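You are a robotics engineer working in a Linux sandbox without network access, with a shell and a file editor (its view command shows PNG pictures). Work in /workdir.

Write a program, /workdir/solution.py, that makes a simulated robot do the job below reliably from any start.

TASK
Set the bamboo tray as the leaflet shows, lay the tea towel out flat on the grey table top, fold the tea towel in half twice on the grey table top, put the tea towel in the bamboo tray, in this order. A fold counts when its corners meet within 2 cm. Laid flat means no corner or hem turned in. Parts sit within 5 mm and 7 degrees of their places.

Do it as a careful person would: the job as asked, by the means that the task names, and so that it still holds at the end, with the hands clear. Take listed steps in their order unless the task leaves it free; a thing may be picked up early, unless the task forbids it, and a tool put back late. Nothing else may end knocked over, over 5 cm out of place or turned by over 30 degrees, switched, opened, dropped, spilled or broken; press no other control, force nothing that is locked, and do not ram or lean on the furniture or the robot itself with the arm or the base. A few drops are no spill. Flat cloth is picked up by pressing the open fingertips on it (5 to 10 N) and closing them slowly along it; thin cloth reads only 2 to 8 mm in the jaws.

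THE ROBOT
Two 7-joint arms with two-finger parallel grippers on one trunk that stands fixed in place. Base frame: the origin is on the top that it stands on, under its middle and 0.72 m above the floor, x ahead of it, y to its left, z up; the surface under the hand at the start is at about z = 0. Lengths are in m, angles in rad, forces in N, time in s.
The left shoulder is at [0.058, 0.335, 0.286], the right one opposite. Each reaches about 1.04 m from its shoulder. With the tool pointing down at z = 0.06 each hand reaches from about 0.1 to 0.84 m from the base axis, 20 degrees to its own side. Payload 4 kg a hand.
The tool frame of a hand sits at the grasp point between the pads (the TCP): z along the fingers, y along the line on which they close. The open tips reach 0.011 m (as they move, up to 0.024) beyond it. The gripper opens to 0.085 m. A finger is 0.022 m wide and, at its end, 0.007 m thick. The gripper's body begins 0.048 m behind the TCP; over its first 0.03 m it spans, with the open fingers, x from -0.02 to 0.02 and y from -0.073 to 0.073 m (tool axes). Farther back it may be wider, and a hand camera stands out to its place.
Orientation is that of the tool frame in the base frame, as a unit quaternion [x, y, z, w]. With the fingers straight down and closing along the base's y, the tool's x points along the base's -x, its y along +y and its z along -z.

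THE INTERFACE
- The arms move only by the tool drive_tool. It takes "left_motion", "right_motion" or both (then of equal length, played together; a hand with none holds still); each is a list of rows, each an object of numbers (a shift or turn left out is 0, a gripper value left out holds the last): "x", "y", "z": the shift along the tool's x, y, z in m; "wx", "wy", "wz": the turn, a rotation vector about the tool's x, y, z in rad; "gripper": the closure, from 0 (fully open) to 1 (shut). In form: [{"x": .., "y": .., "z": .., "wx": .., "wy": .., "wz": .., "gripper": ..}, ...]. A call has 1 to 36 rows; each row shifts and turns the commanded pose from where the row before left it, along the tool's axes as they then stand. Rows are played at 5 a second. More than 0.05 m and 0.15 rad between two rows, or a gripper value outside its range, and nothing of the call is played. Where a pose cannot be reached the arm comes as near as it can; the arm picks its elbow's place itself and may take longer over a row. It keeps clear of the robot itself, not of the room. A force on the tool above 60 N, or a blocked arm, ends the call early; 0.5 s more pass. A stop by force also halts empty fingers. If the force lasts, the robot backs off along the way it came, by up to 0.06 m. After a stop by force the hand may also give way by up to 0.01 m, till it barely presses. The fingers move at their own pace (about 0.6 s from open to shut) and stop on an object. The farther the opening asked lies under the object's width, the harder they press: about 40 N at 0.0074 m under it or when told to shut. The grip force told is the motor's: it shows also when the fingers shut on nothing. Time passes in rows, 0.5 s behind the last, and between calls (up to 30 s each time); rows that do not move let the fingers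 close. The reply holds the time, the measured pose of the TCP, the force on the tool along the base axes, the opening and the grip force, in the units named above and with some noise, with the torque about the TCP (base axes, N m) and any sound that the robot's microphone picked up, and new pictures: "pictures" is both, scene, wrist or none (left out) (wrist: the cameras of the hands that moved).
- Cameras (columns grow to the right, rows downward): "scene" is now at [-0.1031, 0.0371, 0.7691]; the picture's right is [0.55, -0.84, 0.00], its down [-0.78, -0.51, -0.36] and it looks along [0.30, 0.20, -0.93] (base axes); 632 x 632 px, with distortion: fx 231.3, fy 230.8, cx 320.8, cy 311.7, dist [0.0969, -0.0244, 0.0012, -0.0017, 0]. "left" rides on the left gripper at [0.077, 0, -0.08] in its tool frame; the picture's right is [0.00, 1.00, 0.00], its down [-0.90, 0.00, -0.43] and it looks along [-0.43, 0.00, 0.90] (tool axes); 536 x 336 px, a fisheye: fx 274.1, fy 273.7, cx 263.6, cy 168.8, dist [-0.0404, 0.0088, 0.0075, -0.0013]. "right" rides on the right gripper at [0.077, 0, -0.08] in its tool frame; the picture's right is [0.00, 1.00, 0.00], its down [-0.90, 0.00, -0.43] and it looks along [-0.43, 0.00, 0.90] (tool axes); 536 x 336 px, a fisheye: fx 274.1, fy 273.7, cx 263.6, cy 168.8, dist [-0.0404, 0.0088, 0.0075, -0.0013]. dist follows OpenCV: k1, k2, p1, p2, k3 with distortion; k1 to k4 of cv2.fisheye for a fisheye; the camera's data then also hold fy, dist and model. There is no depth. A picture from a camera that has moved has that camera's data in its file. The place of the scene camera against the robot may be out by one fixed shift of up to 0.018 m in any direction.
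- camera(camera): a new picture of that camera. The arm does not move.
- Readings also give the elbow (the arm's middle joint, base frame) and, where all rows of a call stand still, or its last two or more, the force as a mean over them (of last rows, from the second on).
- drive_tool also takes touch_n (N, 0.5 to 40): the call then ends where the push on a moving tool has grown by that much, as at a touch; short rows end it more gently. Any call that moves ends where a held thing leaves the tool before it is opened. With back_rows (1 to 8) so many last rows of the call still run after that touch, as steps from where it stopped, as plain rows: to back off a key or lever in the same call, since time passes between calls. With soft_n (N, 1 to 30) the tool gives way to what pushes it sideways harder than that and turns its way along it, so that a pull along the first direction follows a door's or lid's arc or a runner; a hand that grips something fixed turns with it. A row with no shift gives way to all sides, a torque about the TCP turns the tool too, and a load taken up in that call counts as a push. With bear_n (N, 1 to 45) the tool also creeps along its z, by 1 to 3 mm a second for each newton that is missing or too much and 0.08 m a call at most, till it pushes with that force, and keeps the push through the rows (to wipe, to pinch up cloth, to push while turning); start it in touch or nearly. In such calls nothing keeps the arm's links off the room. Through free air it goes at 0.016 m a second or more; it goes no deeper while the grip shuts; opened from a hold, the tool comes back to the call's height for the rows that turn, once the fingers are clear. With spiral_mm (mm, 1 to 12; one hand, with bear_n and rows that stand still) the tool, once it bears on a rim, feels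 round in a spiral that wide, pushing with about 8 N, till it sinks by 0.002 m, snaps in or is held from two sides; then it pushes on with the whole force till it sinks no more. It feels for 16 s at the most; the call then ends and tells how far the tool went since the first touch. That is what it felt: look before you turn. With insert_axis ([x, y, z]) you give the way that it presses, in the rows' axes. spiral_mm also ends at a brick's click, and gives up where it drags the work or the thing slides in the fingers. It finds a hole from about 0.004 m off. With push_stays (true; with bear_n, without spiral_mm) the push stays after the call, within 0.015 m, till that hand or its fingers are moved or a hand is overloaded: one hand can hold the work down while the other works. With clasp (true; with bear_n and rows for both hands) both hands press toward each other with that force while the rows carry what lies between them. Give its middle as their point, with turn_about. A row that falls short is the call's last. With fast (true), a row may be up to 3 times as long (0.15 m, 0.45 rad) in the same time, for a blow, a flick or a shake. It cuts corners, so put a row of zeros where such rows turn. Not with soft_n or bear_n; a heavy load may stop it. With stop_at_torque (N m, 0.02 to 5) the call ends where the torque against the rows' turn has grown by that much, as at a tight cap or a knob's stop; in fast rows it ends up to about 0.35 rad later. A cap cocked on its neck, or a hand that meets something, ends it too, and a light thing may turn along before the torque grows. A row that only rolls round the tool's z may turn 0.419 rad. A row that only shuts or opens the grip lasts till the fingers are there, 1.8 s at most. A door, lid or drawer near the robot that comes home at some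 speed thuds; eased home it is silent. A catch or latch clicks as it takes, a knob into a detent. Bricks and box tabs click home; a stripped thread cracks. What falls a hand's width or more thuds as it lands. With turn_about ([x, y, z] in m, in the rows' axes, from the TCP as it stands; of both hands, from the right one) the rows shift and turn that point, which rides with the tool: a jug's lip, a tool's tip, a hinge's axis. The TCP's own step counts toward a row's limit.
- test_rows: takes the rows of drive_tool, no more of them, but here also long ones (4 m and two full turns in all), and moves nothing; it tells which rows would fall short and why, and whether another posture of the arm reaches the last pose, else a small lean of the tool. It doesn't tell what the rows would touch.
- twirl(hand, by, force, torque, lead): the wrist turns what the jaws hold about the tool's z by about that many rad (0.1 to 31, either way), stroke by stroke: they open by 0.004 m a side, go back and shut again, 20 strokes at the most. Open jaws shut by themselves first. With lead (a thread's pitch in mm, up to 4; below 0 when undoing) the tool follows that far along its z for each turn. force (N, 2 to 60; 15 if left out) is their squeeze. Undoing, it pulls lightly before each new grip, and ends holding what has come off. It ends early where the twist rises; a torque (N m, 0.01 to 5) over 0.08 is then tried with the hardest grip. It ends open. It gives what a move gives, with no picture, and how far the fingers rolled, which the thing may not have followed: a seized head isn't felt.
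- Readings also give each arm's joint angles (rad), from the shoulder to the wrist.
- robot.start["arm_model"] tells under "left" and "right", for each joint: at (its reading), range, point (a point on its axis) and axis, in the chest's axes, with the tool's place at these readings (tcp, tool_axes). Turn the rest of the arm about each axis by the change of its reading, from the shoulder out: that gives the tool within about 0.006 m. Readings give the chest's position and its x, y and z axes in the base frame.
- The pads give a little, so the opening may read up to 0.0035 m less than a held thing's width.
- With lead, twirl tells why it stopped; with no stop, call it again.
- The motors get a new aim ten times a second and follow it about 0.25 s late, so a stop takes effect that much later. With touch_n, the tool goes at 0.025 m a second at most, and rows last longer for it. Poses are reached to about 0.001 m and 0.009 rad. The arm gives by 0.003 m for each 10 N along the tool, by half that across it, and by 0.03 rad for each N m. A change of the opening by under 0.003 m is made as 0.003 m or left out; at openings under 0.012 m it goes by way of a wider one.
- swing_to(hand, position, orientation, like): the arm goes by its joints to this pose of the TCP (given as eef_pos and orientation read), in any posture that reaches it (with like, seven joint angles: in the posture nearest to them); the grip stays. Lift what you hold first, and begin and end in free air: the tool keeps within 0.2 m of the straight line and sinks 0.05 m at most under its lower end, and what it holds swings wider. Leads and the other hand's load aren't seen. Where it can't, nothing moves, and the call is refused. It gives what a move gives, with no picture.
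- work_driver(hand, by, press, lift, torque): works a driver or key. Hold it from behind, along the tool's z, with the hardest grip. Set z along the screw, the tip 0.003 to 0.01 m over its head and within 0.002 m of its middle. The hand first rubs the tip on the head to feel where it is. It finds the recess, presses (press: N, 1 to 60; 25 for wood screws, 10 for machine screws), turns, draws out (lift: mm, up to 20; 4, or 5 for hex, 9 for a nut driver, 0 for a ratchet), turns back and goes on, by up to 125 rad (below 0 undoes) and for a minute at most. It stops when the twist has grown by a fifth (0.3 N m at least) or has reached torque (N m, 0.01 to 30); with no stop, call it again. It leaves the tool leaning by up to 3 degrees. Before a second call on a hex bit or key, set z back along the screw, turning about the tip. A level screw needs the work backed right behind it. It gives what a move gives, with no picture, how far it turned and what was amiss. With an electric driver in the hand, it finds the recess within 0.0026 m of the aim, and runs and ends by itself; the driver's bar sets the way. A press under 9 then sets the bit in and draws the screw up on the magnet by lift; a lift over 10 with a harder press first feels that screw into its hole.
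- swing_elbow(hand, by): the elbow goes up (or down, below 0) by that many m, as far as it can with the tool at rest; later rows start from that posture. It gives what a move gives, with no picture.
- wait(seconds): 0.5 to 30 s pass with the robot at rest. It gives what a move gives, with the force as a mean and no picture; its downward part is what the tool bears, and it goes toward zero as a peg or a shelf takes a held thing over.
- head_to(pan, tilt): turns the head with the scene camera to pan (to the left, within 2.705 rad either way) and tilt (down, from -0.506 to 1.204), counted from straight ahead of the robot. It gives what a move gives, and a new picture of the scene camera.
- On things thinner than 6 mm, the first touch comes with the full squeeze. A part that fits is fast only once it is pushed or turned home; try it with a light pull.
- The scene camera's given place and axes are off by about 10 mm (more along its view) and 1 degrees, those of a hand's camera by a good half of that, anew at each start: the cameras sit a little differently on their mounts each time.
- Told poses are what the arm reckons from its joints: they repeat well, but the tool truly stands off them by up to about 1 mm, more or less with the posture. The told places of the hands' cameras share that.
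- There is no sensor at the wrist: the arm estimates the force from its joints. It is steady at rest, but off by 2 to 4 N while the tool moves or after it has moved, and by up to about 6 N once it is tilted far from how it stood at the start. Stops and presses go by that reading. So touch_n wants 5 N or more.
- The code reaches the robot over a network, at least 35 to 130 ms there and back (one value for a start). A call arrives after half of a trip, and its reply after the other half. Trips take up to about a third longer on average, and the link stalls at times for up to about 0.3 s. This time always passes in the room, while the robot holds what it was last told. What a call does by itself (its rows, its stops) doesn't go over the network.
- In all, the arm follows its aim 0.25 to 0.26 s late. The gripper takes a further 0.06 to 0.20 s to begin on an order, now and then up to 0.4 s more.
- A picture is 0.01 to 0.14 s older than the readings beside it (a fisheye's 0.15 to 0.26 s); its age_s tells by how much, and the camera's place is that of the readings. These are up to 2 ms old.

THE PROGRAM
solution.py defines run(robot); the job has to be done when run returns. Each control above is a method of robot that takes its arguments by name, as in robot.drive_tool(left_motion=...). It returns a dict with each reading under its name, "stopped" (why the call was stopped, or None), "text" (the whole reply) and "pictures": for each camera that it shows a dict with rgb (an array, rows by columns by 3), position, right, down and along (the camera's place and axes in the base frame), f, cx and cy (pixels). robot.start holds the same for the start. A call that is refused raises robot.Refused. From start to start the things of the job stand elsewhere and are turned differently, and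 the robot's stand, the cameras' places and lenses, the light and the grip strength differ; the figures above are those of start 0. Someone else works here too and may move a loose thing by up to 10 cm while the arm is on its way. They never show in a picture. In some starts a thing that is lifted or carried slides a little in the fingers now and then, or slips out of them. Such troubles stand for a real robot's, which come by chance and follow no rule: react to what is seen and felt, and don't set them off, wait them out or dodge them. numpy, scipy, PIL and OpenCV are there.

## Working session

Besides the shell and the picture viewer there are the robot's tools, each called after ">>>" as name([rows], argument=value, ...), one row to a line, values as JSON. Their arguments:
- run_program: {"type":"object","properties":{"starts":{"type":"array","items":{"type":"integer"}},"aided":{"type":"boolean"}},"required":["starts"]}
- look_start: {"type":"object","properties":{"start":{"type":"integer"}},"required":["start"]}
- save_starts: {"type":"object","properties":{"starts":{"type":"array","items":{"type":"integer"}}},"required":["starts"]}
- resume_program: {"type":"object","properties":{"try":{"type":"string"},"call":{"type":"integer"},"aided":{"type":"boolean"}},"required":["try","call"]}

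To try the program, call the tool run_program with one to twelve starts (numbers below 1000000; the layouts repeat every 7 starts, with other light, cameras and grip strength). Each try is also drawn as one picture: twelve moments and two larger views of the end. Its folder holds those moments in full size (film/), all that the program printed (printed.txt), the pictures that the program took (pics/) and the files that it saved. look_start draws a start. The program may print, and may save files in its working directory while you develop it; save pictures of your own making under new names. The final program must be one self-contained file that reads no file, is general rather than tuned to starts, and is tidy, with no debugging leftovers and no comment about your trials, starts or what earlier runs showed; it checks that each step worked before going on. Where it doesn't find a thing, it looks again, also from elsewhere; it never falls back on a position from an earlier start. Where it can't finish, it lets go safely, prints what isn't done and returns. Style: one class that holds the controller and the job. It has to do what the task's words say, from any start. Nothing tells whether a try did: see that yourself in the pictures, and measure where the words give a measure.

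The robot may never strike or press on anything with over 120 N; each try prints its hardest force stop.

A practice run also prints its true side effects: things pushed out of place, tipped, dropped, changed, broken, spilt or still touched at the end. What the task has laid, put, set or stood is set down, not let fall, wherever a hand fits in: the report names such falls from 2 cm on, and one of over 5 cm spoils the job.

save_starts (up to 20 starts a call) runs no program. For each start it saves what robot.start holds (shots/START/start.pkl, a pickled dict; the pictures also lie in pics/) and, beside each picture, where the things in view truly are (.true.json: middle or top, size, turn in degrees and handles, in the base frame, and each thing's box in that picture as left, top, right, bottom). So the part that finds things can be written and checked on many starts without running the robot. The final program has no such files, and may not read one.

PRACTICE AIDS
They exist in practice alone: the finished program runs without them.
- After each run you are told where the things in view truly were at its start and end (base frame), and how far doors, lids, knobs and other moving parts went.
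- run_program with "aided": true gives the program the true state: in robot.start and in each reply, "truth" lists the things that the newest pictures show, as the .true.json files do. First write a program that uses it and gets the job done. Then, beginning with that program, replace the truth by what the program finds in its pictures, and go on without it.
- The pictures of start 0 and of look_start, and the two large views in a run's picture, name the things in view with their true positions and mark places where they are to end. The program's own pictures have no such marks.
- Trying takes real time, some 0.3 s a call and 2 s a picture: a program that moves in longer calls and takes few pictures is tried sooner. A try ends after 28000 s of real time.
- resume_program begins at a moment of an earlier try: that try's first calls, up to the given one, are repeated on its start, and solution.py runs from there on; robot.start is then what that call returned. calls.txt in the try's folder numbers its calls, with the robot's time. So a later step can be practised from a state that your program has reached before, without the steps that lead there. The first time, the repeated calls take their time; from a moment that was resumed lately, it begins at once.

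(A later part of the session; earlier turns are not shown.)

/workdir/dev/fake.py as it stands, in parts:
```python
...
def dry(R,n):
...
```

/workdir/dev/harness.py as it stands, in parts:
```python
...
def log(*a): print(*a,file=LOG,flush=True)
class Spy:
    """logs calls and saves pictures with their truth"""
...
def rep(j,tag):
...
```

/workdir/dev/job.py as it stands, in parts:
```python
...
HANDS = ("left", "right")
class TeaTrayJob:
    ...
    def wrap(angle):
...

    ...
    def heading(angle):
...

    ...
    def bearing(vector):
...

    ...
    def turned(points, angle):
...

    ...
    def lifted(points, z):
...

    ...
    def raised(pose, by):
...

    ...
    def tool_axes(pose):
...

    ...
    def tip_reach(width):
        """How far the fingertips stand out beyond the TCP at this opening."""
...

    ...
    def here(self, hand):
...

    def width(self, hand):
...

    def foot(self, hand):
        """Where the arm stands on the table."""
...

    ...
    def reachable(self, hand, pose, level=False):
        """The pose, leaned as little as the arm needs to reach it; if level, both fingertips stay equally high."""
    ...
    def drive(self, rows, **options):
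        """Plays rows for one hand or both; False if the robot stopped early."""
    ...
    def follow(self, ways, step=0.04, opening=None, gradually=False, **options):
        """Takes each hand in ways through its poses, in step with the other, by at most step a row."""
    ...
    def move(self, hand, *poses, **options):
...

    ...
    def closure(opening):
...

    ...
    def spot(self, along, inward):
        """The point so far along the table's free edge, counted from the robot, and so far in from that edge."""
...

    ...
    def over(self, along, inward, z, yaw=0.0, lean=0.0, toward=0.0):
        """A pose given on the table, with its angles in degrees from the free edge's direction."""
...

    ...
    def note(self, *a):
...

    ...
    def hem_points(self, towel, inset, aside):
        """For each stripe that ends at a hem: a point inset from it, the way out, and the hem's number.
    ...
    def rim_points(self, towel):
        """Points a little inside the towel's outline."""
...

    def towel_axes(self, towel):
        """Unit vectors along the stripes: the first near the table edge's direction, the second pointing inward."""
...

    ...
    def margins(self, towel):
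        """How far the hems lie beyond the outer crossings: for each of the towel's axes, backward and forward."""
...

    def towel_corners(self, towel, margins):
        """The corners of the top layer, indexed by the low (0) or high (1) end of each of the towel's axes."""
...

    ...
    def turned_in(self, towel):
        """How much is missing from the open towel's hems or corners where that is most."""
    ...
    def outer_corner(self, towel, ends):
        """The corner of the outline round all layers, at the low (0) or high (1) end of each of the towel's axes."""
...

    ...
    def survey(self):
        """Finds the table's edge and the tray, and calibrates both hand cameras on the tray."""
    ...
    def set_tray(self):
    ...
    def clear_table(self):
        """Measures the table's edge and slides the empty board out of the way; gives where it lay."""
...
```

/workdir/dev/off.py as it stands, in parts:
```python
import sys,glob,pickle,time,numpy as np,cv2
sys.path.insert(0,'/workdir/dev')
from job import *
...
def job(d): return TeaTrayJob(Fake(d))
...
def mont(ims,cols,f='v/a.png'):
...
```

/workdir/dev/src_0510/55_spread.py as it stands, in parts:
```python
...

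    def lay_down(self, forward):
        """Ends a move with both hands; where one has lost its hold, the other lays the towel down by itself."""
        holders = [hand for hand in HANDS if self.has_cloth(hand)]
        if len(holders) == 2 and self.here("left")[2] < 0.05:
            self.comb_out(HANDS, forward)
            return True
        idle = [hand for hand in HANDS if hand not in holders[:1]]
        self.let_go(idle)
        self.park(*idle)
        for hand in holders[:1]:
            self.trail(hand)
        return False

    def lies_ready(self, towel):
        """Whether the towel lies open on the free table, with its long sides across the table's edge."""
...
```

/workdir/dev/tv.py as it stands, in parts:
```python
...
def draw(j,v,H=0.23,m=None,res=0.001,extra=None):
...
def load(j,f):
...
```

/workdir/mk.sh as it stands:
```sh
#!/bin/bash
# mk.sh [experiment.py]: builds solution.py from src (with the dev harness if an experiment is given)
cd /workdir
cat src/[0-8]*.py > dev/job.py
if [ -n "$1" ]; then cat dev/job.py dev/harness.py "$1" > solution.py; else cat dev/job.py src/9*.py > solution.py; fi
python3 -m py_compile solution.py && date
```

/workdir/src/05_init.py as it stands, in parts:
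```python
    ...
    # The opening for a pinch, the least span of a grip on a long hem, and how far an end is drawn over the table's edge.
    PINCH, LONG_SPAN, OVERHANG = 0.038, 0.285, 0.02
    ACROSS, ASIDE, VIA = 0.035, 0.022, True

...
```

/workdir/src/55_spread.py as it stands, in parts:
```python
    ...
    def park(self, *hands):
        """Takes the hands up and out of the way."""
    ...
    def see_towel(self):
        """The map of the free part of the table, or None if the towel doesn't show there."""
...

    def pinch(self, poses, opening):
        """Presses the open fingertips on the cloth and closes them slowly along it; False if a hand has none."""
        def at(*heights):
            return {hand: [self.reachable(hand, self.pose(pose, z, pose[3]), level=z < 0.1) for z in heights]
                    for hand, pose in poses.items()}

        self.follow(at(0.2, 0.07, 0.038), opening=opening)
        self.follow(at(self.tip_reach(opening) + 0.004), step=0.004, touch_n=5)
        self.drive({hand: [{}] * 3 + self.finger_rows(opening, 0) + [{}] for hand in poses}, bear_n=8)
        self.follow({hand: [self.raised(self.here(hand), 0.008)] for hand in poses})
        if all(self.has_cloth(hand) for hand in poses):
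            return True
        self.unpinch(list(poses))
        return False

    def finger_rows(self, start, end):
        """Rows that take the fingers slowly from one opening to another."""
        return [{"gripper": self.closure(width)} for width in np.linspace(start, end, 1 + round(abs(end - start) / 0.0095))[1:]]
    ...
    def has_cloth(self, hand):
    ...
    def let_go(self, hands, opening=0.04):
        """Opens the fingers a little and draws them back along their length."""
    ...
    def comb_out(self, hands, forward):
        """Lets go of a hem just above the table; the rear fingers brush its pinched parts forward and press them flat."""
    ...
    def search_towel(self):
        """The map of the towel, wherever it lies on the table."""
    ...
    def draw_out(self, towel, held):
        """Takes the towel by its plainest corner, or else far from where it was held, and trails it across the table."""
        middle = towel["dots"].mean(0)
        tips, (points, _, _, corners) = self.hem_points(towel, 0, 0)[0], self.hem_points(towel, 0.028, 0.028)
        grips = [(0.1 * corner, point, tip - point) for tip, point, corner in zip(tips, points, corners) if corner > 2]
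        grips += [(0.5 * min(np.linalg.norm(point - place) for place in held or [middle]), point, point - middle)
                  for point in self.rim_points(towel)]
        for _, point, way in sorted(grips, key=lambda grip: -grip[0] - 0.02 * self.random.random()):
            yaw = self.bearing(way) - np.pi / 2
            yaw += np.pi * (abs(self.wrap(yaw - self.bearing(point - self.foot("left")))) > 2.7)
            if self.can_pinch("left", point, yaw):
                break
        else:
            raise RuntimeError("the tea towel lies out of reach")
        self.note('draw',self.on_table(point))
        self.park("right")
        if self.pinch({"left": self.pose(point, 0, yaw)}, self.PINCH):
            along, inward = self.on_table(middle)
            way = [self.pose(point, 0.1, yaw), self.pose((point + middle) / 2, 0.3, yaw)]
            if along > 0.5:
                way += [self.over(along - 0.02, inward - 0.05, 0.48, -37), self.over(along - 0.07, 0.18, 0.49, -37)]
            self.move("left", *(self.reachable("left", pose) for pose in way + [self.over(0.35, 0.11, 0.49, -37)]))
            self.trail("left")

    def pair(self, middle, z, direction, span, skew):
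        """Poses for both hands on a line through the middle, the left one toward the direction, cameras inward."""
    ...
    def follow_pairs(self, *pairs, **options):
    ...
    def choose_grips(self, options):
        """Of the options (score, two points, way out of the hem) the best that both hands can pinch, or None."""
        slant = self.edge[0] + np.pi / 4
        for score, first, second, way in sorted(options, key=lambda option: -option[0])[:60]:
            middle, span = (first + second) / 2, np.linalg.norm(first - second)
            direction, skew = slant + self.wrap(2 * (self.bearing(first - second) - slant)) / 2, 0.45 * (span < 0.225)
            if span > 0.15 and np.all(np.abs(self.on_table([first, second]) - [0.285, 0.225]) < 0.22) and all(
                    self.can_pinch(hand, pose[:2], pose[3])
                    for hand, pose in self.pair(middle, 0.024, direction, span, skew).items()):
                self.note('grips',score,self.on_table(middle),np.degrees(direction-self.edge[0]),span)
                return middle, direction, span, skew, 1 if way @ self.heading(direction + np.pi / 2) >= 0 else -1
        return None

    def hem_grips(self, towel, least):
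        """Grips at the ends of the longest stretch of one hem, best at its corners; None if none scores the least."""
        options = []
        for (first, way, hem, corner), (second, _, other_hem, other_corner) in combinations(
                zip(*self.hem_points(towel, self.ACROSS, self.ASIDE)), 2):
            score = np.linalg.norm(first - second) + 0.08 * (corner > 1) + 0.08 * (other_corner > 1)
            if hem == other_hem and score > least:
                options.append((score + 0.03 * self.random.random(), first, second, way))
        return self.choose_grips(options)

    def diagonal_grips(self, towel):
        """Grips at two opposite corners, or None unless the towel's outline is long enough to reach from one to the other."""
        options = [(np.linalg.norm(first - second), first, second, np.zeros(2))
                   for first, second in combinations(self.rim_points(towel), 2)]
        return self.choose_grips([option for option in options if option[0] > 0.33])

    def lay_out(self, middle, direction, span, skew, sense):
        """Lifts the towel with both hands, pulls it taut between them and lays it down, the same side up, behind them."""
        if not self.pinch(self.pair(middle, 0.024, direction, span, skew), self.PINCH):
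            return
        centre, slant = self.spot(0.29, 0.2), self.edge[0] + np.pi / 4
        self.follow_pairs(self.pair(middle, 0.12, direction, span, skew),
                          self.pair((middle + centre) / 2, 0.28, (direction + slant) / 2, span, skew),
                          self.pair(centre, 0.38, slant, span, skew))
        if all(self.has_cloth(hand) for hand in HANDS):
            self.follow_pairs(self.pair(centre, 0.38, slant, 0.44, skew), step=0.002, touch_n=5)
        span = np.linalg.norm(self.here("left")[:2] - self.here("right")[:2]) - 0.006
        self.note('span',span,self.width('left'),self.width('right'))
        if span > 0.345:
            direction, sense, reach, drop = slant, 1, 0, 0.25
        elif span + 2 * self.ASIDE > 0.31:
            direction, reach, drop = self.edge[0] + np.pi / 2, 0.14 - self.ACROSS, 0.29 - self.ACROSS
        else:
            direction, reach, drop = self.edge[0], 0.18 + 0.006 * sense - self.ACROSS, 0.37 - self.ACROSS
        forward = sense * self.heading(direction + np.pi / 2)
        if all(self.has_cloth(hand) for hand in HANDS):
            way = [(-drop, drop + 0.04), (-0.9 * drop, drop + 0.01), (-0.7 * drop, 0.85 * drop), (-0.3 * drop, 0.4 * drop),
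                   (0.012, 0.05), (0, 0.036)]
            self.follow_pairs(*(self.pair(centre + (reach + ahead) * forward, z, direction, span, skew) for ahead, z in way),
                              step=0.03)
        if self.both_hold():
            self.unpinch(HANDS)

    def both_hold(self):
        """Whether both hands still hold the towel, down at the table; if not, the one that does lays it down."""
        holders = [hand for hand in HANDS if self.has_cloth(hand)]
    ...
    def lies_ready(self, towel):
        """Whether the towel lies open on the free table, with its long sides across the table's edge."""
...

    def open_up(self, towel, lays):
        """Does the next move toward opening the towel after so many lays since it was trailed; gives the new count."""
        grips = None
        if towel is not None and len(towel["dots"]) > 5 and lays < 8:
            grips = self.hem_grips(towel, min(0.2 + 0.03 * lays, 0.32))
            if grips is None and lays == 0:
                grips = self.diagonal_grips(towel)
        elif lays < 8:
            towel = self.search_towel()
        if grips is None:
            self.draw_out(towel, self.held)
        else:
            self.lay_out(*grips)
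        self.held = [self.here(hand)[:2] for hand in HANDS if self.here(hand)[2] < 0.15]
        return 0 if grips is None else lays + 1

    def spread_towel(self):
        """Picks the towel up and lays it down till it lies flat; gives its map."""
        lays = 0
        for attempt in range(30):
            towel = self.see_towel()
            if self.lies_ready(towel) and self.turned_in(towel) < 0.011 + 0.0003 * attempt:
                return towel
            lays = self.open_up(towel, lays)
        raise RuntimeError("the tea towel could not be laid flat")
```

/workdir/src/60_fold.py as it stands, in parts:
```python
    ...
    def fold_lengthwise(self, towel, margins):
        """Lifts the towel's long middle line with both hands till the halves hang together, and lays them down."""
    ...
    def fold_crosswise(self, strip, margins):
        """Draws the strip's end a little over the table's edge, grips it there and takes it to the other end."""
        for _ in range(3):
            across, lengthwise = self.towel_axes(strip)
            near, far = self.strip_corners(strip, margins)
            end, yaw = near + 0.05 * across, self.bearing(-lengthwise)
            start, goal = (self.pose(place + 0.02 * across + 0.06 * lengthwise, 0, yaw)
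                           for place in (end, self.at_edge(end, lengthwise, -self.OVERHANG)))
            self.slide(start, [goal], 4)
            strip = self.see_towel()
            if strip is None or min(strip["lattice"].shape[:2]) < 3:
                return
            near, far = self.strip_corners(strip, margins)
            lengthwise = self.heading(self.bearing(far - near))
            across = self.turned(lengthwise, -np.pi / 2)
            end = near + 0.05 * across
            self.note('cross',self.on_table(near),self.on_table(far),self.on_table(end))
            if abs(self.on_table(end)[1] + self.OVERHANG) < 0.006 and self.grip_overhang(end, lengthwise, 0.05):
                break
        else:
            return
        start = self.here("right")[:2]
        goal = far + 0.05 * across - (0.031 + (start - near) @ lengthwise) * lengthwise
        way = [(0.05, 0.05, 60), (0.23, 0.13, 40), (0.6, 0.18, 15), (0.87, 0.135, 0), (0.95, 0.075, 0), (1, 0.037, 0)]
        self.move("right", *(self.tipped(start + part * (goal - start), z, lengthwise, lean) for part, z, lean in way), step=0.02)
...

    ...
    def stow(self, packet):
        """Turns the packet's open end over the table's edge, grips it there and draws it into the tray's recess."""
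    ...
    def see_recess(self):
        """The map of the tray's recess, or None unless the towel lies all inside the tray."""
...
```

```bash
cd /workdir && python3 - <<'E'
import re,glob
out=[]
for R in sorted(glob.glob('runs/053_*')):
    L=open(R+'/log.txt').read().split('\n'); flag=False
    for l in L:
        if l.startswith('NOTE span') and float(l.split()[2])>0.345: flag=True; sp=l.split()[2]
        m=re.match(r'(\d+) camera right towel',l)
        if m and flag: print(f"{R}/p{int(m.group(1)):04d}_right.pkl",sp); out.append(f"{R}/p{int(m.group(1)):04d}_right.pkl"); flag=False
open('/tmp/diag.txt','w').write(' '.join(out))
E
cat dev/off.py | head -40; cat > dev/ov.py <<'E'
# ov.py cols files...: overview pictures with detections
import sys; sys.path.insert(0,'/workdir/dev')
from tv import *
ims=[]
for f in sys.argv[2:]:
    j=job(os.path.dirname(f)); j.note=lambda *a:None; v=load(j,f)
    def extra(im,px,tm): cv2.putText(im,f[-24:-10],(2,12),0,0.45,(0,0,0),1)
    ims.append(draw(j,v,H=0.245,m=(0.3,-0.14),res=float(os.environ.get('RES',0.0014)),extra=extra)[0])
mont(ims,int(sys.argv[1]))
E
python3 dev/ov.py 4 $(cat /tmp/diag.txt)
```

```text
runs/053_start38/p0251_right.pkl 0.4166
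runs/053_start39/p0250_right.pkl 0.4291
runs/053_start40/p0269_right.pkl 0.428
runs/053_start41/p0267_right.pkl 0.3763
runs/053_start44/p0251_right.pkl 0.3733
runs/053_start46/p0321_right.pkl 0.4317
runs/053_start47/p0269_right.pkl 0.3755
import sys,glob,pickle,time,numpy as np,cv2
sys.path.insert(0,'/workdir/dev')
from job import *
from geo import uv,top
U=np.array([1,1])/2**.5; V=np.array([-1,1])/2**.5
def xy(u,v): return u*U+v*V
def r3(a,n=3): return np.round(np.asarray(a,float),n).tolist()
class Fake:
    def __init__(s,d): s.start=pickle.load(open(d+'/start.pkl','rb'))
def job(d): return TeaTrayJob(Fake(d))
def view(j,f):
    d=pickle.load(open(f,'rb')); v=dict(d['pic'],camera=d['cam'],truth={t['name']:t for t in d['truth'] or []},file=f)
    j.state=d['state']
    if d['cam'] in HANDS: v.update(pose=j.here(d['cam']),width=j.width(d['cam']))
    if isinstance(d.get('mount'),dict): v['mounts']=d['mount']
    return v
def mont(ims,cols,f='v/a.png'):
    ims=list(ims)
    while len(ims)%cols: ims.append(ims[0]*0)
    cv2.imwrite(f,np.vstack([np.hstack(ims[i:i+cols]) for i in range(0,len(ims),cols)]))
def bgr(a): return np.nan_to_num(a).clip(0,255).astype(np.uint8)[...,::-1].copy()
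def uvz(p): p=np.asarray(p,float); return np.concatenate([uv(p),p[...,2:3]],-1)
```

View /workdir/v/a.png

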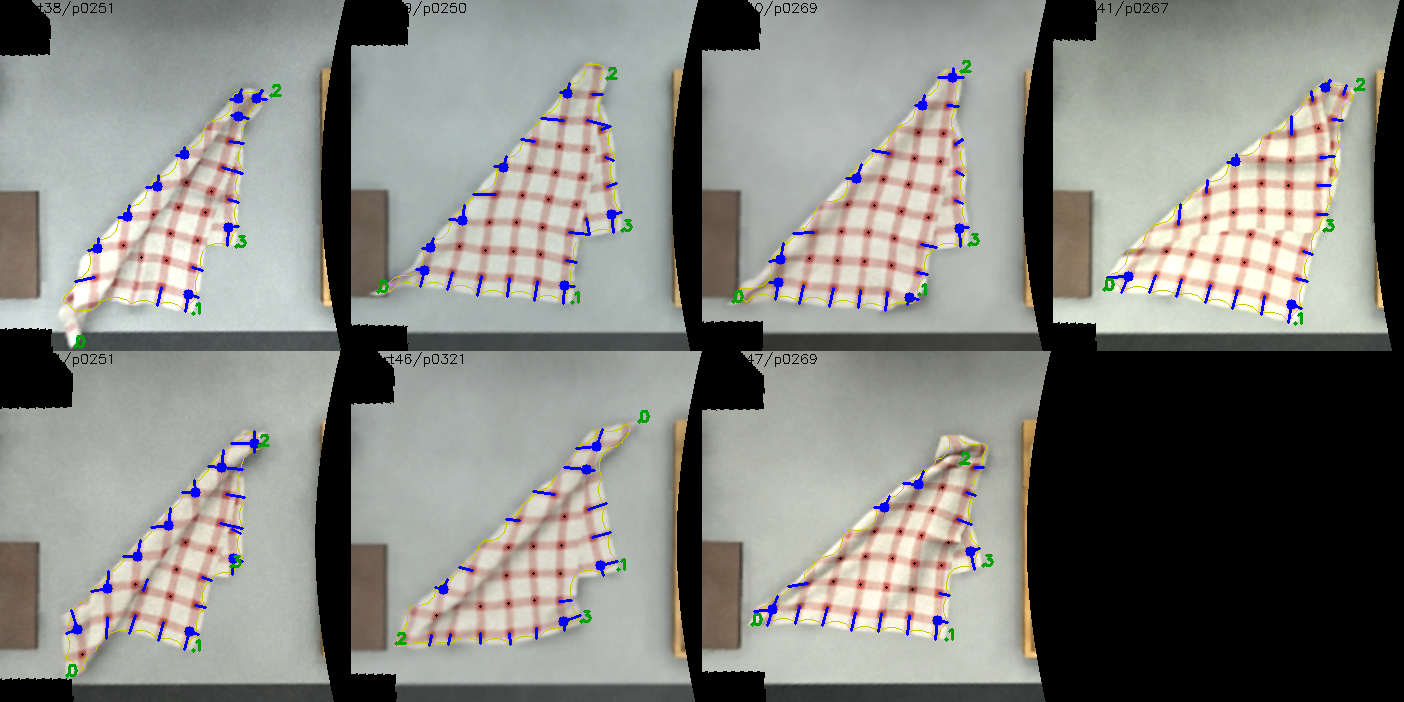

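```bash
cd /workdir && cp -r src dev/src_0545 && python3 - <<'E'
import re
s=open('src/55_spread.py').read()
def sub(name,new,s):
    m=re.search(r'    def '+name+r'\(.*?(?=\n    def |\n    @|\Z)',s,re.S); assert m,name
    return s[:m.start()]+new.strip('\n')+('\n' if new else '')+s[m.end()+(0 if new else 1):]
s=sub('pinch','''
    def pinch(self, poses, opening):
        """Presses the open fingertips on the cloth and closes them slowly along it; False if a hand has none."""
        def at(*heights):
            return {hand: [self.reachable(hand, self.pose(pose, z, pose[3]), level=z < 0.1) for z in heights]
                    for hand, pose in poses.items()}

        self.follow(at(0.2, 0.07, 0.038), opening=opening)
        self.follow(at(self.tip_reach(opening) + 0.004), step=0.004, touch_n=5)
        closing = [{"gripper": self.closure(width)} for width in np.linspace(opening, 0, 1 + round(opening / 0.0095))[1:]]
        self.drive({hand: [{}] * 3 + closing + [{}] for hand in poses}, bear_n=8)
        self.follow({hand: [self.raised(self.here(hand), 0.008)] for hand in poses})
        if all(self.has_cloth(hand) for hand in poses):
            return True
        self.let_go(list(poses))
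        return False
''',s)
s=sub('finger_rows','',s); s=sub('unpinch','',s)
s=sub('trail','''
    def iron(self, corner, outward, z=0.0):
        """Holds the cloth with one fingertip and strokes the other out over the corner, which opens and flattens it."""
        anchor = corner - 0.088 * outward
        reach = self.bearing(anchor - self.foot("right"))
        yaw = reach + self.wrap(2 * (self.bearing(outward) + np.pi / 2 - reach)) / 2
        lean = self.reachable("right", self.pose(anchor + 0.04 * outward, 0.02, yaw), level=True)[4:]

        def at(width, z):
            rise = np.interp(width, (0.05, 0.057, 0.072, 0.08), (0, self.RISE, self.RISE / 2, 0))
            pose = self.pose(anchor, 0, yaw, lean + np.arcsin(rise / width) * outward)
            _, sideways, down = self.tool_axes(pose).T
            sideways = sideways * np.sign(sideways[:2] @ outward)
            return np.r_[self.lifted(anchor, z) + (width / 2 + 0.0035) * sideways - self.tip_reach(width) * down, pose[3:]]

        self.move("right", self.reachable("right", at(0.03, 0.07)), at(0.03, z + 0.008), opening=0.03)
        self.drive({"right": [{}] * 7}, bear_n=6)
        z = self.here("right")[2] - at(0.03, 0)[2]
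        self.move("right", *(at(width, z) for width in np.linspace(0.03, 0.085, 17)[1:]), opening=0.085, gradually=True, bear_n=6)
        self.rise("right", 0.08)

    def iron_corners(self, towel):
        corners, axes = self.towel_corners(towel, self.margins(towel)), self.towel_axes(towel)
        for ends in ((1, 0), (1, 1), (0, 1), (0, 0)):
            self.iron(corners[ends], (2 * np.array(ends) - 1) @ axes / np.sqrt(2))

    def trail(self, hand):
        """Lays the towel that hangs from one hand across the free table, so that it trails behind the hand."""
        pose = self.here(hand)
        way = [(0.15, 0.02, 0.41), (0.18, 0.05, 0.36), (0.31, 0.21, 0.2), (0.42, 0.36, 0.036)]
        way = [self.pose(pose, max(pose[2], 0.3), pose[3], pose[4:])] + [self.over(*place, -37) for place in way]
        self.move(hand, *(self.reachable(hand, pose, level=pose[2] < 0.1) for pose in way), step=0.03)
        self.let_go([hand], 0.03)
''',s)
s=s.replace('''        tips, (points, _, _, corners) = self.hem_points(towel, 0, 0)[0], self.hem_points(towel, 0.028, 0.028)
        grips = [(0.1 * corner, point, tip - point) for tip, point, corner in zip(tips, points, corners) if corner > 2]
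        grips += [(0.5 * min(np.linalg.norm(point - place) for place in held or [middle]), point, point - middle)
                  for point in self.rim_points(towel)]
        for _, point, way in sorted(grips, key=lambda grip: -grip[0] - 0.02 * self.random.random()):
            yaw = self.bearing(way) - np.pi / 2
''','''        grips = [(0.1 * corner, point, self.bearing(way) - np.pi / 2)
                 for point, way, _, corner in zip(*self.hem_points(towel, 0.018, 0.018)) if corner > 2]
        grips += [(0.5 * min(np.linalg.norm(point - place) for place in held or [middle]), point, self.bearing(middle - point))
                  for point in self.rim_points(towel)]
        for _, point, yaw in sorted(grips, key=lambda grip: -grip[0] - 0.02 * self.random.random()):
''')
s=s.replace("return middle, direction, span, skew, 1 if way @ self.heading(direction + np.pi / 2) >= 0 else -1","return middle, direction, span, skew, -1 if way @ self.heading(direction + np.pi / 2) > 0 else 1")
s=sub('hem_grips','''
    def hem_grips(self, towel, least):
        """Grips at the ends of the longest stretch of one hem, best at its corners; None if none scores the least.

        A hem that starts at a plain corner is taken to run on to the end of the outline.
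        """
        points, rim = list(zip(*self.hem_points(towel, 0.015, self.ASIDE))), self.rim_points(towel)
        options = [(0.08 * (corner > 1) + 0.08 * (other_corner > 1), first, second, way)
                   for (first, way, hem, corner), (second, _, other_hem, other_corner) in combinations(points, 2)
                   if hem == other_hem]
        for first, way, _, corner in points:
            in_line = rim[np.abs((rim - first) @ way) < 0.035]
            if corner > 1 and len(in_line):
                options.append((0.02 * min(corner, 4), first, in_line[np.linalg.norm(in_line - first, axis=1).argmax()], way))
        scored = []
        for bonus, *grips, way in options:
            score = bonus + np.linalg.norm(grips[0] - grips[1])
            used = sum(np.linalg.norm(point - place) < 0.06 for point in grips for place in self.held)
            if score > least:
                scored.append((score - 0.03 * used + 0.04 * self.random.random(), *grips, way))
        return self.choose_grips(scored)
''',s)
s=sub('lay_out','''
    def lay_out(self, middle, direction, span, skew, sense):
        """Lifts the towel with both hands, pulls it taut between them and lays it down, turned over, behind them.

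        False if it has ended up trailing from one hand.
        """
        if not self.pinch(self.pair(middle, 0.024, direction, span, skew), self.PINCH):
            return True
        centre, slant = self.spot(0.29, 0.2), self.edge[0] + np.pi / 4
        self.follow_pairs(self.pair(middle, 0.12, direction, span, skew),
                          self.pair((middle + centre) / 2, 0.28, (direction + slant) / 2, span, skew),
                          self.pair(centre, 0.39, slant, span, skew))
        if all(self.has_cloth(hand) for hand in HANDS):
            self.follow_pairs(self.pair(centre, 0.39, slant, 0.44, skew), step=0.002, touch_n=5)
        span = np.linalg.norm(self.here("left")[:2] - self.here("right")[:2]) - 0.006
        self.note('span',span,self.width('left'),self.width('right'))
        if span > 0.355:
            direction, sense, reach, drop = slant, 1, 0.015, 0.24
        elif span > 0.275:
            direction, reach, drop = self.edge[0] + np.pi / 2, 0.118, 0.27
        else:
            direction, reach, drop = self.edge[0], 0.157, 0.35
        forward = sense * self.heading(direction + np.pi / 2)
        if all(self.has_cloth(hand) for hand in HANDS):
            way = [(1.07, drop + 0.04), (0.96, drop + 0.01), (0.75, 0.85 * drop), (0.32, 0.4 * drop), (0, 0.034)]
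            self.follow_pairs(*(self.pair(centre + (reach - part * drop) * forward, z, direction, span, skew) for part, z in way),
                              step=0.03)
        return self.lay_down(forward)
''',s)
s=sub('both_hold','''
    def lay_down(self, forward):
        """Ends a move with both hands; False where one has lost its hold, so that the other had to trail the towel."""
        holders = [hand for hand in HANDS if self.has_cloth(hand)]
        if len(holders) == 2 and self.here("left")[2] < 0.05:
            self.comb_out(HANDS, forward)
            return True
        idle = [hand for hand in HANDS if hand not in holders[:1]]
        self.let_go(idle)
        self.park(*idle)
        for hand in holders[:1]:
            self.trail(hand)
        return False
''',s)
s=sub('open_up','''
    def open_up(self, towel, lays):
        """Does the next move toward opening the towel after so many lays since it was trailed; gives the new count."""
        grips = None
        if towel is None or len(towel["dots"]) <= 5:
            towel = self.search_towel()
        elif lays == 0:
            grips = self.hem_grips(towel, 0.39) or self.diagonal_grips(towel) or self.hem_grips(towel, 0.2)
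        elif lays < 9:
            grips = self.hem_grips(towel, min(0.19 + 0.03 * lays, 0.34))
        if grips is None:
            self.draw_out(towel, self.held)
        laid = grips is not None and self.lay_out(*grips)
        self.held = [self.here(hand)[:2] for hand in HANDS if self.here(hand)[2] < 0.15]
        return lays + 1 if laid else 0
''',s)
s=sub('spread_towel','''
    def spread_towel(self):
        """Picks the towel up and lays it down till it lies flat; gives its map."""
        lays = 0
        for attempt in range(30):
            towel = self.see_towel()
            if self.lies_ready(towel):
                self.iron_corners(towel)
                towel = self.see_towel()
                if self.lies_ready(towel) and self.turned_in(towel) < 0.011 + 0.0003 * attempt:
                    return towel
            lays = self.open_up(towel, lays)
        raise RuntimeError("the tea towel could not be laid flat")
''',s)
open('src/55_spread.py','w').write(s)
s=open('src/60_fold.py').read()
s=s.replace('''        if self.both_hold():
            self.comb_out(HANDS, self.heading(self.edge[0]))
''','''        self.lay_down(self.heading(self.edge[0]))
''').replace("(0.031 + (start","(0.042 + (start")
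open('src/60_fold.py','w').write(s)
s=open('src/05_init.py').read()
s=s.replace("ACROSS, ASIDE, VIA = 0.035, 0.022, True","ASIDE, RISE = 0.02, 0.012").replace("PINCH, LONG_SPAN, OVERHANG = 0.038, 0.285, 0.02","PINCH, OVERHANG = 0.038, 0.02")
open('src/05_init.py','w').write(s)
E
cat > dev/c3.py <<'E'
def dogs(j,t):
    c=np.array(j.robot.truth['tea towel']['own_corners']); I=j.towel_corners(t,j.margins(t)).reshape(4,2); ax=j.towel_axes(t); out={}
    for i,s in zip(I,np.array([[-1,-1],[-1,1],[1,-1],[1,1]])):
        k=np.linalg.norm(c[:,:2]-i,axis=1).argmin(); d=s@ax/2**.5
        out[int(k)]=dict(c=i,d=d,tip=(i-c[k,:2])@d,side=(i-c[k,:2])@j.turned(d,np.pi/2),z=c[k,2],g=any(np.linalg.norm(h-i)<0.09 for h in j.held))
    return out
def dtxt(D): return ' '.join(f"{k}{'*' if D[k]['g'] else ':'}{D[k]['tip']*1e3:.0f}/{D[k]['side']*1e3:.0f}/z{D[k]['z']*1e3:.0f}" for k in sorted(D))
def flatten(j,r,limit):
    t0=j.state['time_s']; lays=0; rng=np.random.default_rng(int(time.time()*1e6)%2**31)
    while True:
        t=j.see_towel(); late=j.state['time_s']>t0+limit
        if j.lies_ready(t):
            log('NOTE X open',r.n,dtxt(dogs(j,t)))
            j.RISE=rng.choice([0,0.012]); j.iron_corners(t); t=j.see_towel()
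            if j.lies_ready(t):
                D=dogs(j,t); log('NOTE X iron',j.RISE,r.n,dtxt(D),'seen %.0f'%(j.turned_in(t)*1e3))
                if late or max(d['tip'] for d in D.values())<0.012: return t
            else: log('NOTE X iron lost',j.RISE,r.n)
        else: log('NOTE X shut',r.n,r.truth['tea towel']['lies_open'])
        if late: return None
        lays=j.open_up(t,lays)
def run(robot):
    r=Spy(robot); j=r.job=TeaTrayJob(r); j.survey()
    try: j.set_tray()
    except RuntimeError as e: log('NOTE X tray',e); return
    j.clear_table(); r.towel=True; j.draw_out(j.search_towel(),[]); j.held=[j.here('left')[:2]]
    t=flatten(j,r,300)
    if t is None: return
    m=j.margins(t); rep(j,'FLAT'); j.fold_lengthwise(t,m); s=j.see_towel(); rep(j,'FOLD1')
    j.fold_crosswise(s,m); p=j.see_towel(); rep(j,'FOLD2'); j.RISE=0.012
    j.iron(j.outer_corner(p,(0,1)),[-1,1]@j.towel_axes(p)/2**.5,0.006); p=j.see_towel(); rep(j,'IRON2')
    j.OVERHANG=0.03; j.stow(p); j.see_recess(); rep(j,'STOWED')
E
./mk.sh dev/c3.py; cat > dev/t12.py <<'E'
import sys; sys.path.insert(0,'/workdir/dev')
from tv import *
ims=[]
for f in sys.argv[3:]:
    j=job(os.path.dirname(f)); j.note=lambda *a:None; v=load(j,f); j.board=np.r_[j.spot(-0.01,0.125),j.edge[0]]; j.placed=list(j.PARTS)
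    def extra(im,px,tm):
        g=j.hem_grips(tm,0.22); cv2.putText(im,f[-24:-10],(2,12),0,0.45,(0,0,0),1)
        if g:
            m,d=g[0],j.heading(g[1])*g[2]/2
            cv2.circle(im,px(m+d),7,(255,0,255),2); cv2.circle(im,px(m-d),7,(0,255,255),2); cv2.line(im,px(m),px(m+0.04*g[4]*j.heading(g[1]+np.pi/2)),(0,0,0),2)
    ims.append(draw(j,v,H=0.245,m=(0.3,-0.14),res=float(sys.argv[2]),extra=extra)[0])
mont(ims,int(sys.argv[1]))
E
python3 dev/t12.py 4 0.002 $(cat /tmp/diag.txt)
```

```text
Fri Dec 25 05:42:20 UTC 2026
```

View /workdir/v/a.png

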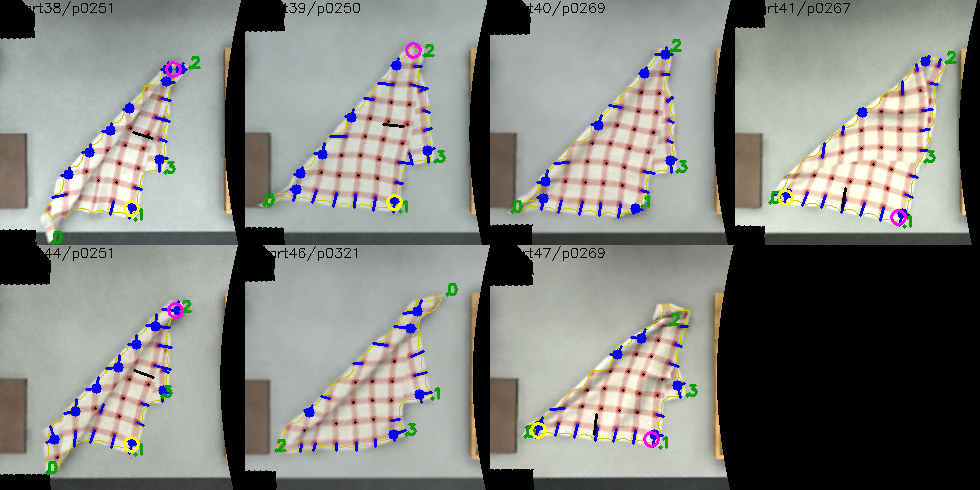

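```bash
cd /workdir && cat > dev/sub.py <<'E'
import re
def sub(path,name,new):
    s=open(path).read(); m=re.search(r'    def '+name+r'\(.*?(?=\n    def |\n    @|\Z)',s,re.S); assert m,name
    open(path,'w').write(s[:m.start()]+new.strip('\n')+('\n' if new else '')+s[m.end()+(0 if new else 1):])
def rep(path,*pairs):
    s=open(path).read()
    for a,b in zip(pairs[::2],pairs[1::2]):
        assert a in s,a
        s=s.replace(a,b)
    open(path,'w').write(s)
E
python3 - <<'E'
import sys; sys.path.insert(0,'/workdir/dev')
from sub import *
sub('src/55_spread.py','hem_grips','''
    def hem_grips(self, towel, least):
        """Grips at the ends of the longest stretch of one hem, best at its corners; None if none scores the least.

        A hem may run on unseen to the end of the outline, but that part of it counts for less.
        """
        (points, ways, hems, corners), rim = self.hem_points(towel, 0.015, self.ASIDE), self.rim_points(towel)
        options = []
        for hem in np.unique(hems):
            own, way = points[hems == hem], self.heading(self.bearing(ways[hems == hem].sum(0)))
            along = self.turned(way, np.pi / 2)
            seen = np.sort(own @ along)[[0, -1]]
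            grips = list(zip(own, 0.08 * (corners[hems == hem] > 1)))
            grips += [(point, -0.5 * off) for point, off in zip(rim, np.abs((rim - own.mean(0)) @ way)) if off < 0.035]
            for (first, bonus), (second, other_bonus) in combinations(grips, 2):
                stretch = np.array([first, second]) @ along
                score = 0.6 * np.ptp(stretch) + 0.4 * np.ptp(np.clip(stretch, *seen)) + bonus + other_bonus
                used = sum(np.linalg.norm(point - place) < 0.06 for point in (first, second) for place in self.held)
                if score > least:
                    options.append((score - 0.02 * used + 0.02 * self.random.random(), first, second, way))
        return self.choose_grips(options)
''')
rep('src/55_spread.py','[:60]','[:200]','min(0.19 + 0.03 * lays, 0.34)','min(0.14 + 0.03 * lays, 0.32)','self.hem_grips(towel, 0.2)','self.hem_grips(towel, 0.17)')
E
./mk.sh dev/c3.py; sed -i 's/0.22)/0.17)/' dev/t12.py; python3 dev/t12.py 6 0.002 $(cat /tmp/diag.txt) runs/051_start30/p0{215,244,288,305,344,378}_right.pkl runs/051_start33/p0295_right.pkl  runs/053_start4[0-3]/p02[2-3]*_right.pkl | tail -1
```

```text
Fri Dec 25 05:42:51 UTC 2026Traceback (most recent call last):
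  File "/workdir/dev/t12.py", line 11, in <module>
    ims.append(draw(j,v,H=0.245,m=(0.3,-0.14),res=float(sys.argv[2]),extra=extra)[0])
               ~~~~^^^^^^^^^^^^^^^^^^^^^^^^^^^^^^^^^^^^^^^^^^^^^^^^^^^^^^^^^^^^^^
  File "/workdir/dev/tv.py", line 20, in draw
    if extra: extra(im,px,tm)
              ~~~~~^^^^^^^^^^
  File "/workdir/dev/t12.py", line 7, in extra
    g=j.hem_grips(tm,0.17); cv2.putText(im,f[-24:-10],(2,12),0,0.45,(0,0,0),1)
  File "/workdir/dev/job.py", line 1123, in hem_grips
    (points, ways, hems, corners), rim = self.hem_points(towel, 0.015, self.ASIDE), self.rim_points(towel)
                                         ~~~~~~~~~~~~~~~^^^^^^^^^^^^^^^^^^^^^^^^^^
  File "/workdir/dev/job.py", line 858, in hem_points
    hems = towel["hems"]
           ~~~~~^^^^^^^^
TypeError: 'NoneType' object is not subscriptable
```

View /workdir/v/a.png

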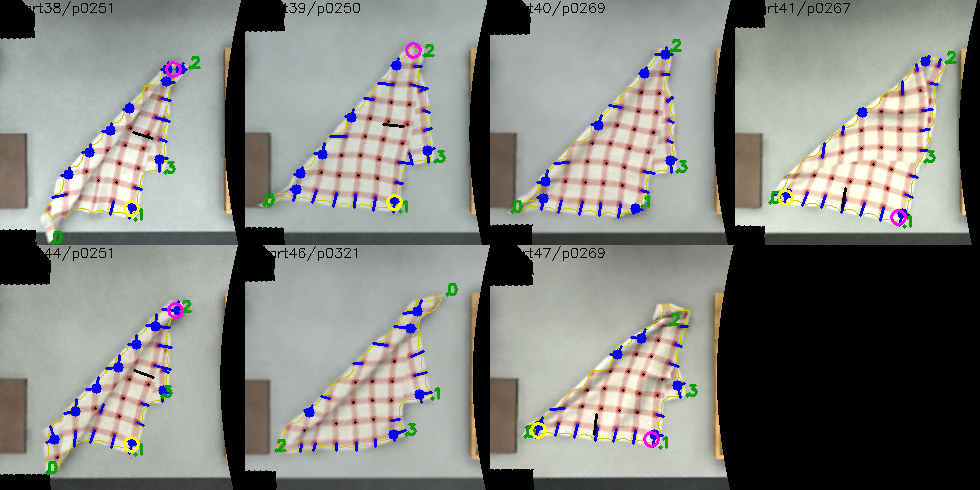

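```bash
cd /workdir && sed -i 's/g=j.hem_grips(tm,0.17)/g=tm and j.hem_grips(tm,0.17)/' dev/t12.py; time python3 dev/t12.py 7 0.0025 $(cat /tmp/diag.txt) runs/051_start30/p0{215,244,288,305,344,378}_right.pkl runs/051_start33/p0295_right.pkl  runs/053_start4[0-3]/p02[3-4]*_right.pkl | tail -1
```

```text
real	0m5.487s
user	0m5.179s
sys	0m0.498s
```

View /workdir/v/a.png

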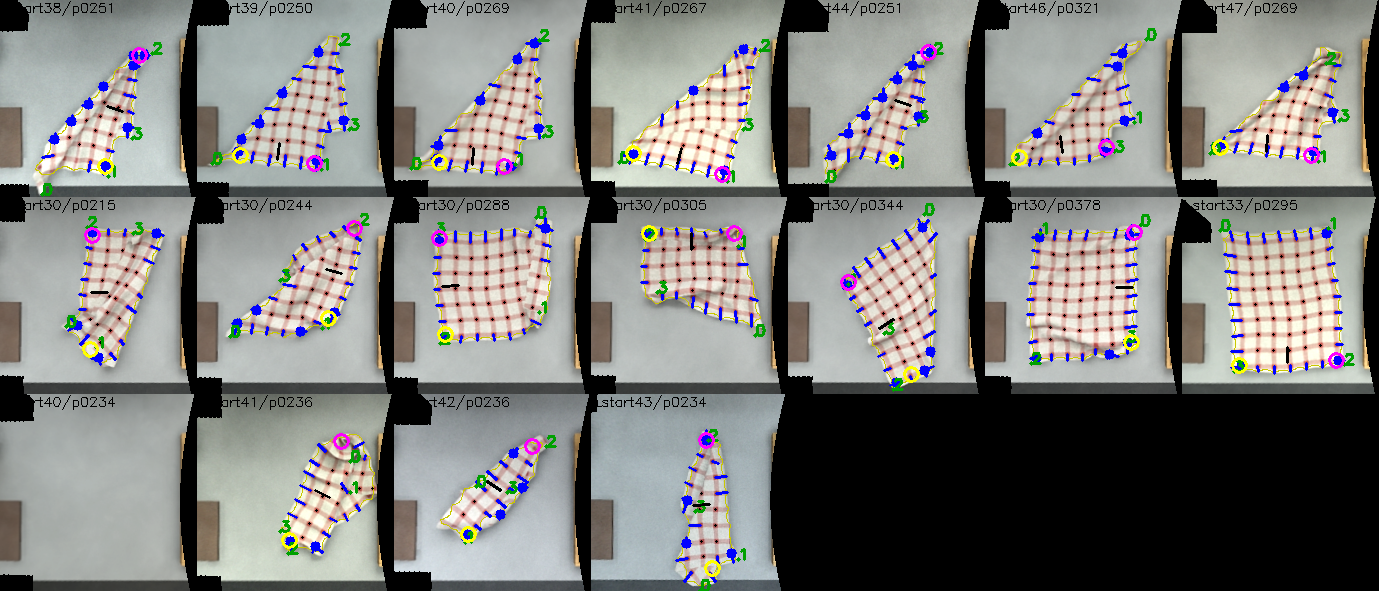

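```bash
cd /workdir && cat > dev/t11.py <<'E'
import sys; sys.path.insert(0,'/workdir/dev')
from fake import *
import time
r,j,S=dry('051_start30',202); j.note=lambda *a:print(*[x if isinstance(x,str) else np.round(x,3) for x in a]); f=r._r
def look(camera):
    v=dict(f.d['pic'],camera=f.d['cam']); st=j.state; j.state=f.d['state']; v.update(pose=j.here(f.d['cam']),width=j.width(f.d['cam'])); j.state=st; return v
j.look=look
t0=time.time(); j.draw_out(j.search_towel(),[]); print('t',time.time()-t0)
for R,ns in (('051_start30',(215,244,288)),('051_start33',(295,))):
  for n in ns:
    f.R=R; f.load(n); t0=time.time(); j.park('left','right'); print(R,n,j.open_up(j.see_towel(),0),round(time.time()-t0,1))
f.R='051_start33'; f.load(311); t=j.see_towel(); print(j.lies_ready(t)); j.iron_corners(t); print('ironed'); j.see_towel(); j.fold_lengthwise(t,j.margins(t))
for span in (0.19,0.236,0.27,0.316,0.4):
  for s in (1,-1):
    f.load(311); j.see_towel(); print(span,s); drive=j.follow_pairs
    j.follow_pairs=lambda *p,**k: None if 'touch_n' in k else drive(*p,**k)
    j.lay_out(j.spot(0.28,0.2),j.edge[0]+0.8,span,0.45*(span<0.225),s); j.follow_pairs=drive
E
python3 dev/t11.py 2>&1 | cut -c1-150 | head -70; grep -E "^[0-9]+ drive" /tmp/dry/log.txt | grep -A8 -m1 "bear_n': 6" | cut -c1-200
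```

```text
draw [0.955 0.533]
t 0.3437809944152832
grips 0.335 [0.366 0.221] 64.61 0.335
span 0.434 0.003 0.003
UNREACHABLE left [ 0.412  0.388  0.034 -1.578 -0.    -0.   ]
UNREACHABLE left [ 0.412  0.388  0.034 -1.578 -0.    -0.   ]
051_start30 215 1 0.5
grips 0.381 [0.301 0.262] 40.604 0.381
span 0.434 0.003 0.003
UNREACHABLE left [ 0.412  0.388  0.034 -1.578 -0.    -0.   ]
UNREACHABLE left [ 0.412  0.388  0.034 -1.578 -0.    -0.   ]
051_start30 244 1 0.6
grips 0.418 [0.176 0.24 ] 94.125 0.239
span 0.434 0.003 0.003
UNREACHABLE left [ 0.412  0.388  0.034 -1.578  0.    -0.   ]
UNREACHABLE left [ 0.412  0.388  0.034 -1.578  0.    -0.   ]
051_start30 288 1 0.6
grips 0.476 [0.186 0.19 ] 94.597 0.311
span 0.434 0.003 0.003
UNREACHABLE left [ 0.412  0.388  0.034 -1.578 -0.    -0.   ]
UNREACHABLE left [ 0.412  0.388  0.034 -1.578 -0.    -0.   ]
051_start33 295 1 0.7
ready [[0.138 0.417]
 [0.155 0.435]] [[ 0.013 -0.001]
 [ 0.367  0.357]]
False
ironed
0.19 1
span 0.184 0.003 0.003
UNREACHABLE left [ 0.382  0.357  0.034 -1.913  0.     0.   ]
UNREACHABLE left [ 0.382  0.357  0.034 -1.913  0.     0.   ]
UNREACHABLE left [ 0.382  0.389  0.034 -1.913 -0.    -0.   ]
UNREACHABLE left [ 0.382  0.389  0.034 -1.913 -0.    -0.   ]
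UNREACHABLE left [ 0.382  0.389  0.084 -1.913 -0.     0.   ]
0.19 -1
span 0.184 0.003 0.003
0.236 1
span 0.23 0.003 0.003
0.236 -1
span 0.23 0.003 0.003
0.27 1
span 0.264 0.003 0.003
0.27 -1
span 0.264 0.003 0.003
0.316 1
span 0.31 0.003 0.003
0.316 -1
span 0.31 0.003 0.003
0.4 1
span 0.394 0.003 0.003
UNREACHABLE left [ 0.396  0.373  0.034 -1.578 -0.    -0.   ]
UNREACHABLE left [ 0.396  0.373  0.034 -1.578 -0.    -0.   ]
0.4 -1
span 0.394 0.003 0.003
UNREACHABLE left [ 0.396  0.373  0.034 -1.578 -0.    -0.   ]
UNREACHABLE left [ 0.396  0.373  0.034 -1.578 -0.    -0.   ]
74 drive_tool t388/3 {'bear_n': 6} r[0.368, -0.3086, 0.0311] w0.03 F[-0.4, -1.6, 0.1] q[0.7, 0.9, 0.0, 1.4, -0.0, 0.8, 0.8] 
75 drive_tool t389/3 {'bear_n': 6} r[0.3864, -0.3291, 0.019] w0.085 F[-0.4, -1.6, 0.1] q[0.7, 0.9, 0.0, 1.3, -0.0, 0.9, 0.8] 
76 drive_tool t390/3  r[0.3864, -0.3291, 0.08] w0.085 F[-0.4, -1.6, 0.1] q[0.7, 0.9, 0.0, 1.3, -0.0, 1.0, 0.8] 
77 drive_tool t391/3  r[0.3836, -0.0487, 0.0311] w0.03 F[-0.4, -1.6, 0.1] q[1.2, 1.0, 0.0, 1.1, -0.0, 1.0, -1.2] 
78 drive_tool t392/3 {'bear_n': 6} r[0.3836, -0.0487, 0.0311] w0.03 F[-0.4, -1.6, 0.1] q[1.2, 1.0, 0.0, 1.1, -0.0, 1.0, -1.2] 
79 drive_tool t393/3 {'bear_n': 6} r[0.4041, -0.0304, 0.019] w0.085 F[-0.4, -1.6, 0.1] q[1.2, 1.1, 0.0, 1.0, -0.0, 1.0, -1.2] 
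80 drive_tool t394/3  r[0.4041, -0.0304, 0.08] w0.085 F[-0.4, -1.6, 0.1] q[1.2, 1.0, 0.0, 1.0, -0.0, 1.2, -1.2] 
81 drive_tool t395/3  r[0.201, -0.0424, 0.0311] w0.03 F[-0.4, -1.6, 0.1] q[1.3, 0.7, 0.0, 1.8, 0.0, 0.6, 0.2] 
82 drive_tool t396/3 {'bear_n': 6} r[0.201, -0.0424, 0.0311] w0.03 F[-0.4, -1.6, 0.1] q[1.3, 0.7, 0.0, 1.8, 0.0, 0.6, 0.2] 
```

```bash
cd /workdir && python3 - <<'E'
import sys; sys.path.insert(0,'/workdir/dev')
from sub import *
rep('src/55_spread.py','slant, 1, 0.015, 0.24','slant, 1, 0.0, 0.24','            direction, reach, drop = self.edge[0], 0.157, 0.35','            centre, direction, reach, drop = self.spot(max(0.29, 0.405 - span / 2), 0.2), self.edge[0], 0.157, 0.35')
E
./mk.sh dev/c3.py
```

```text
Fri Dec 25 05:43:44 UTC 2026
```

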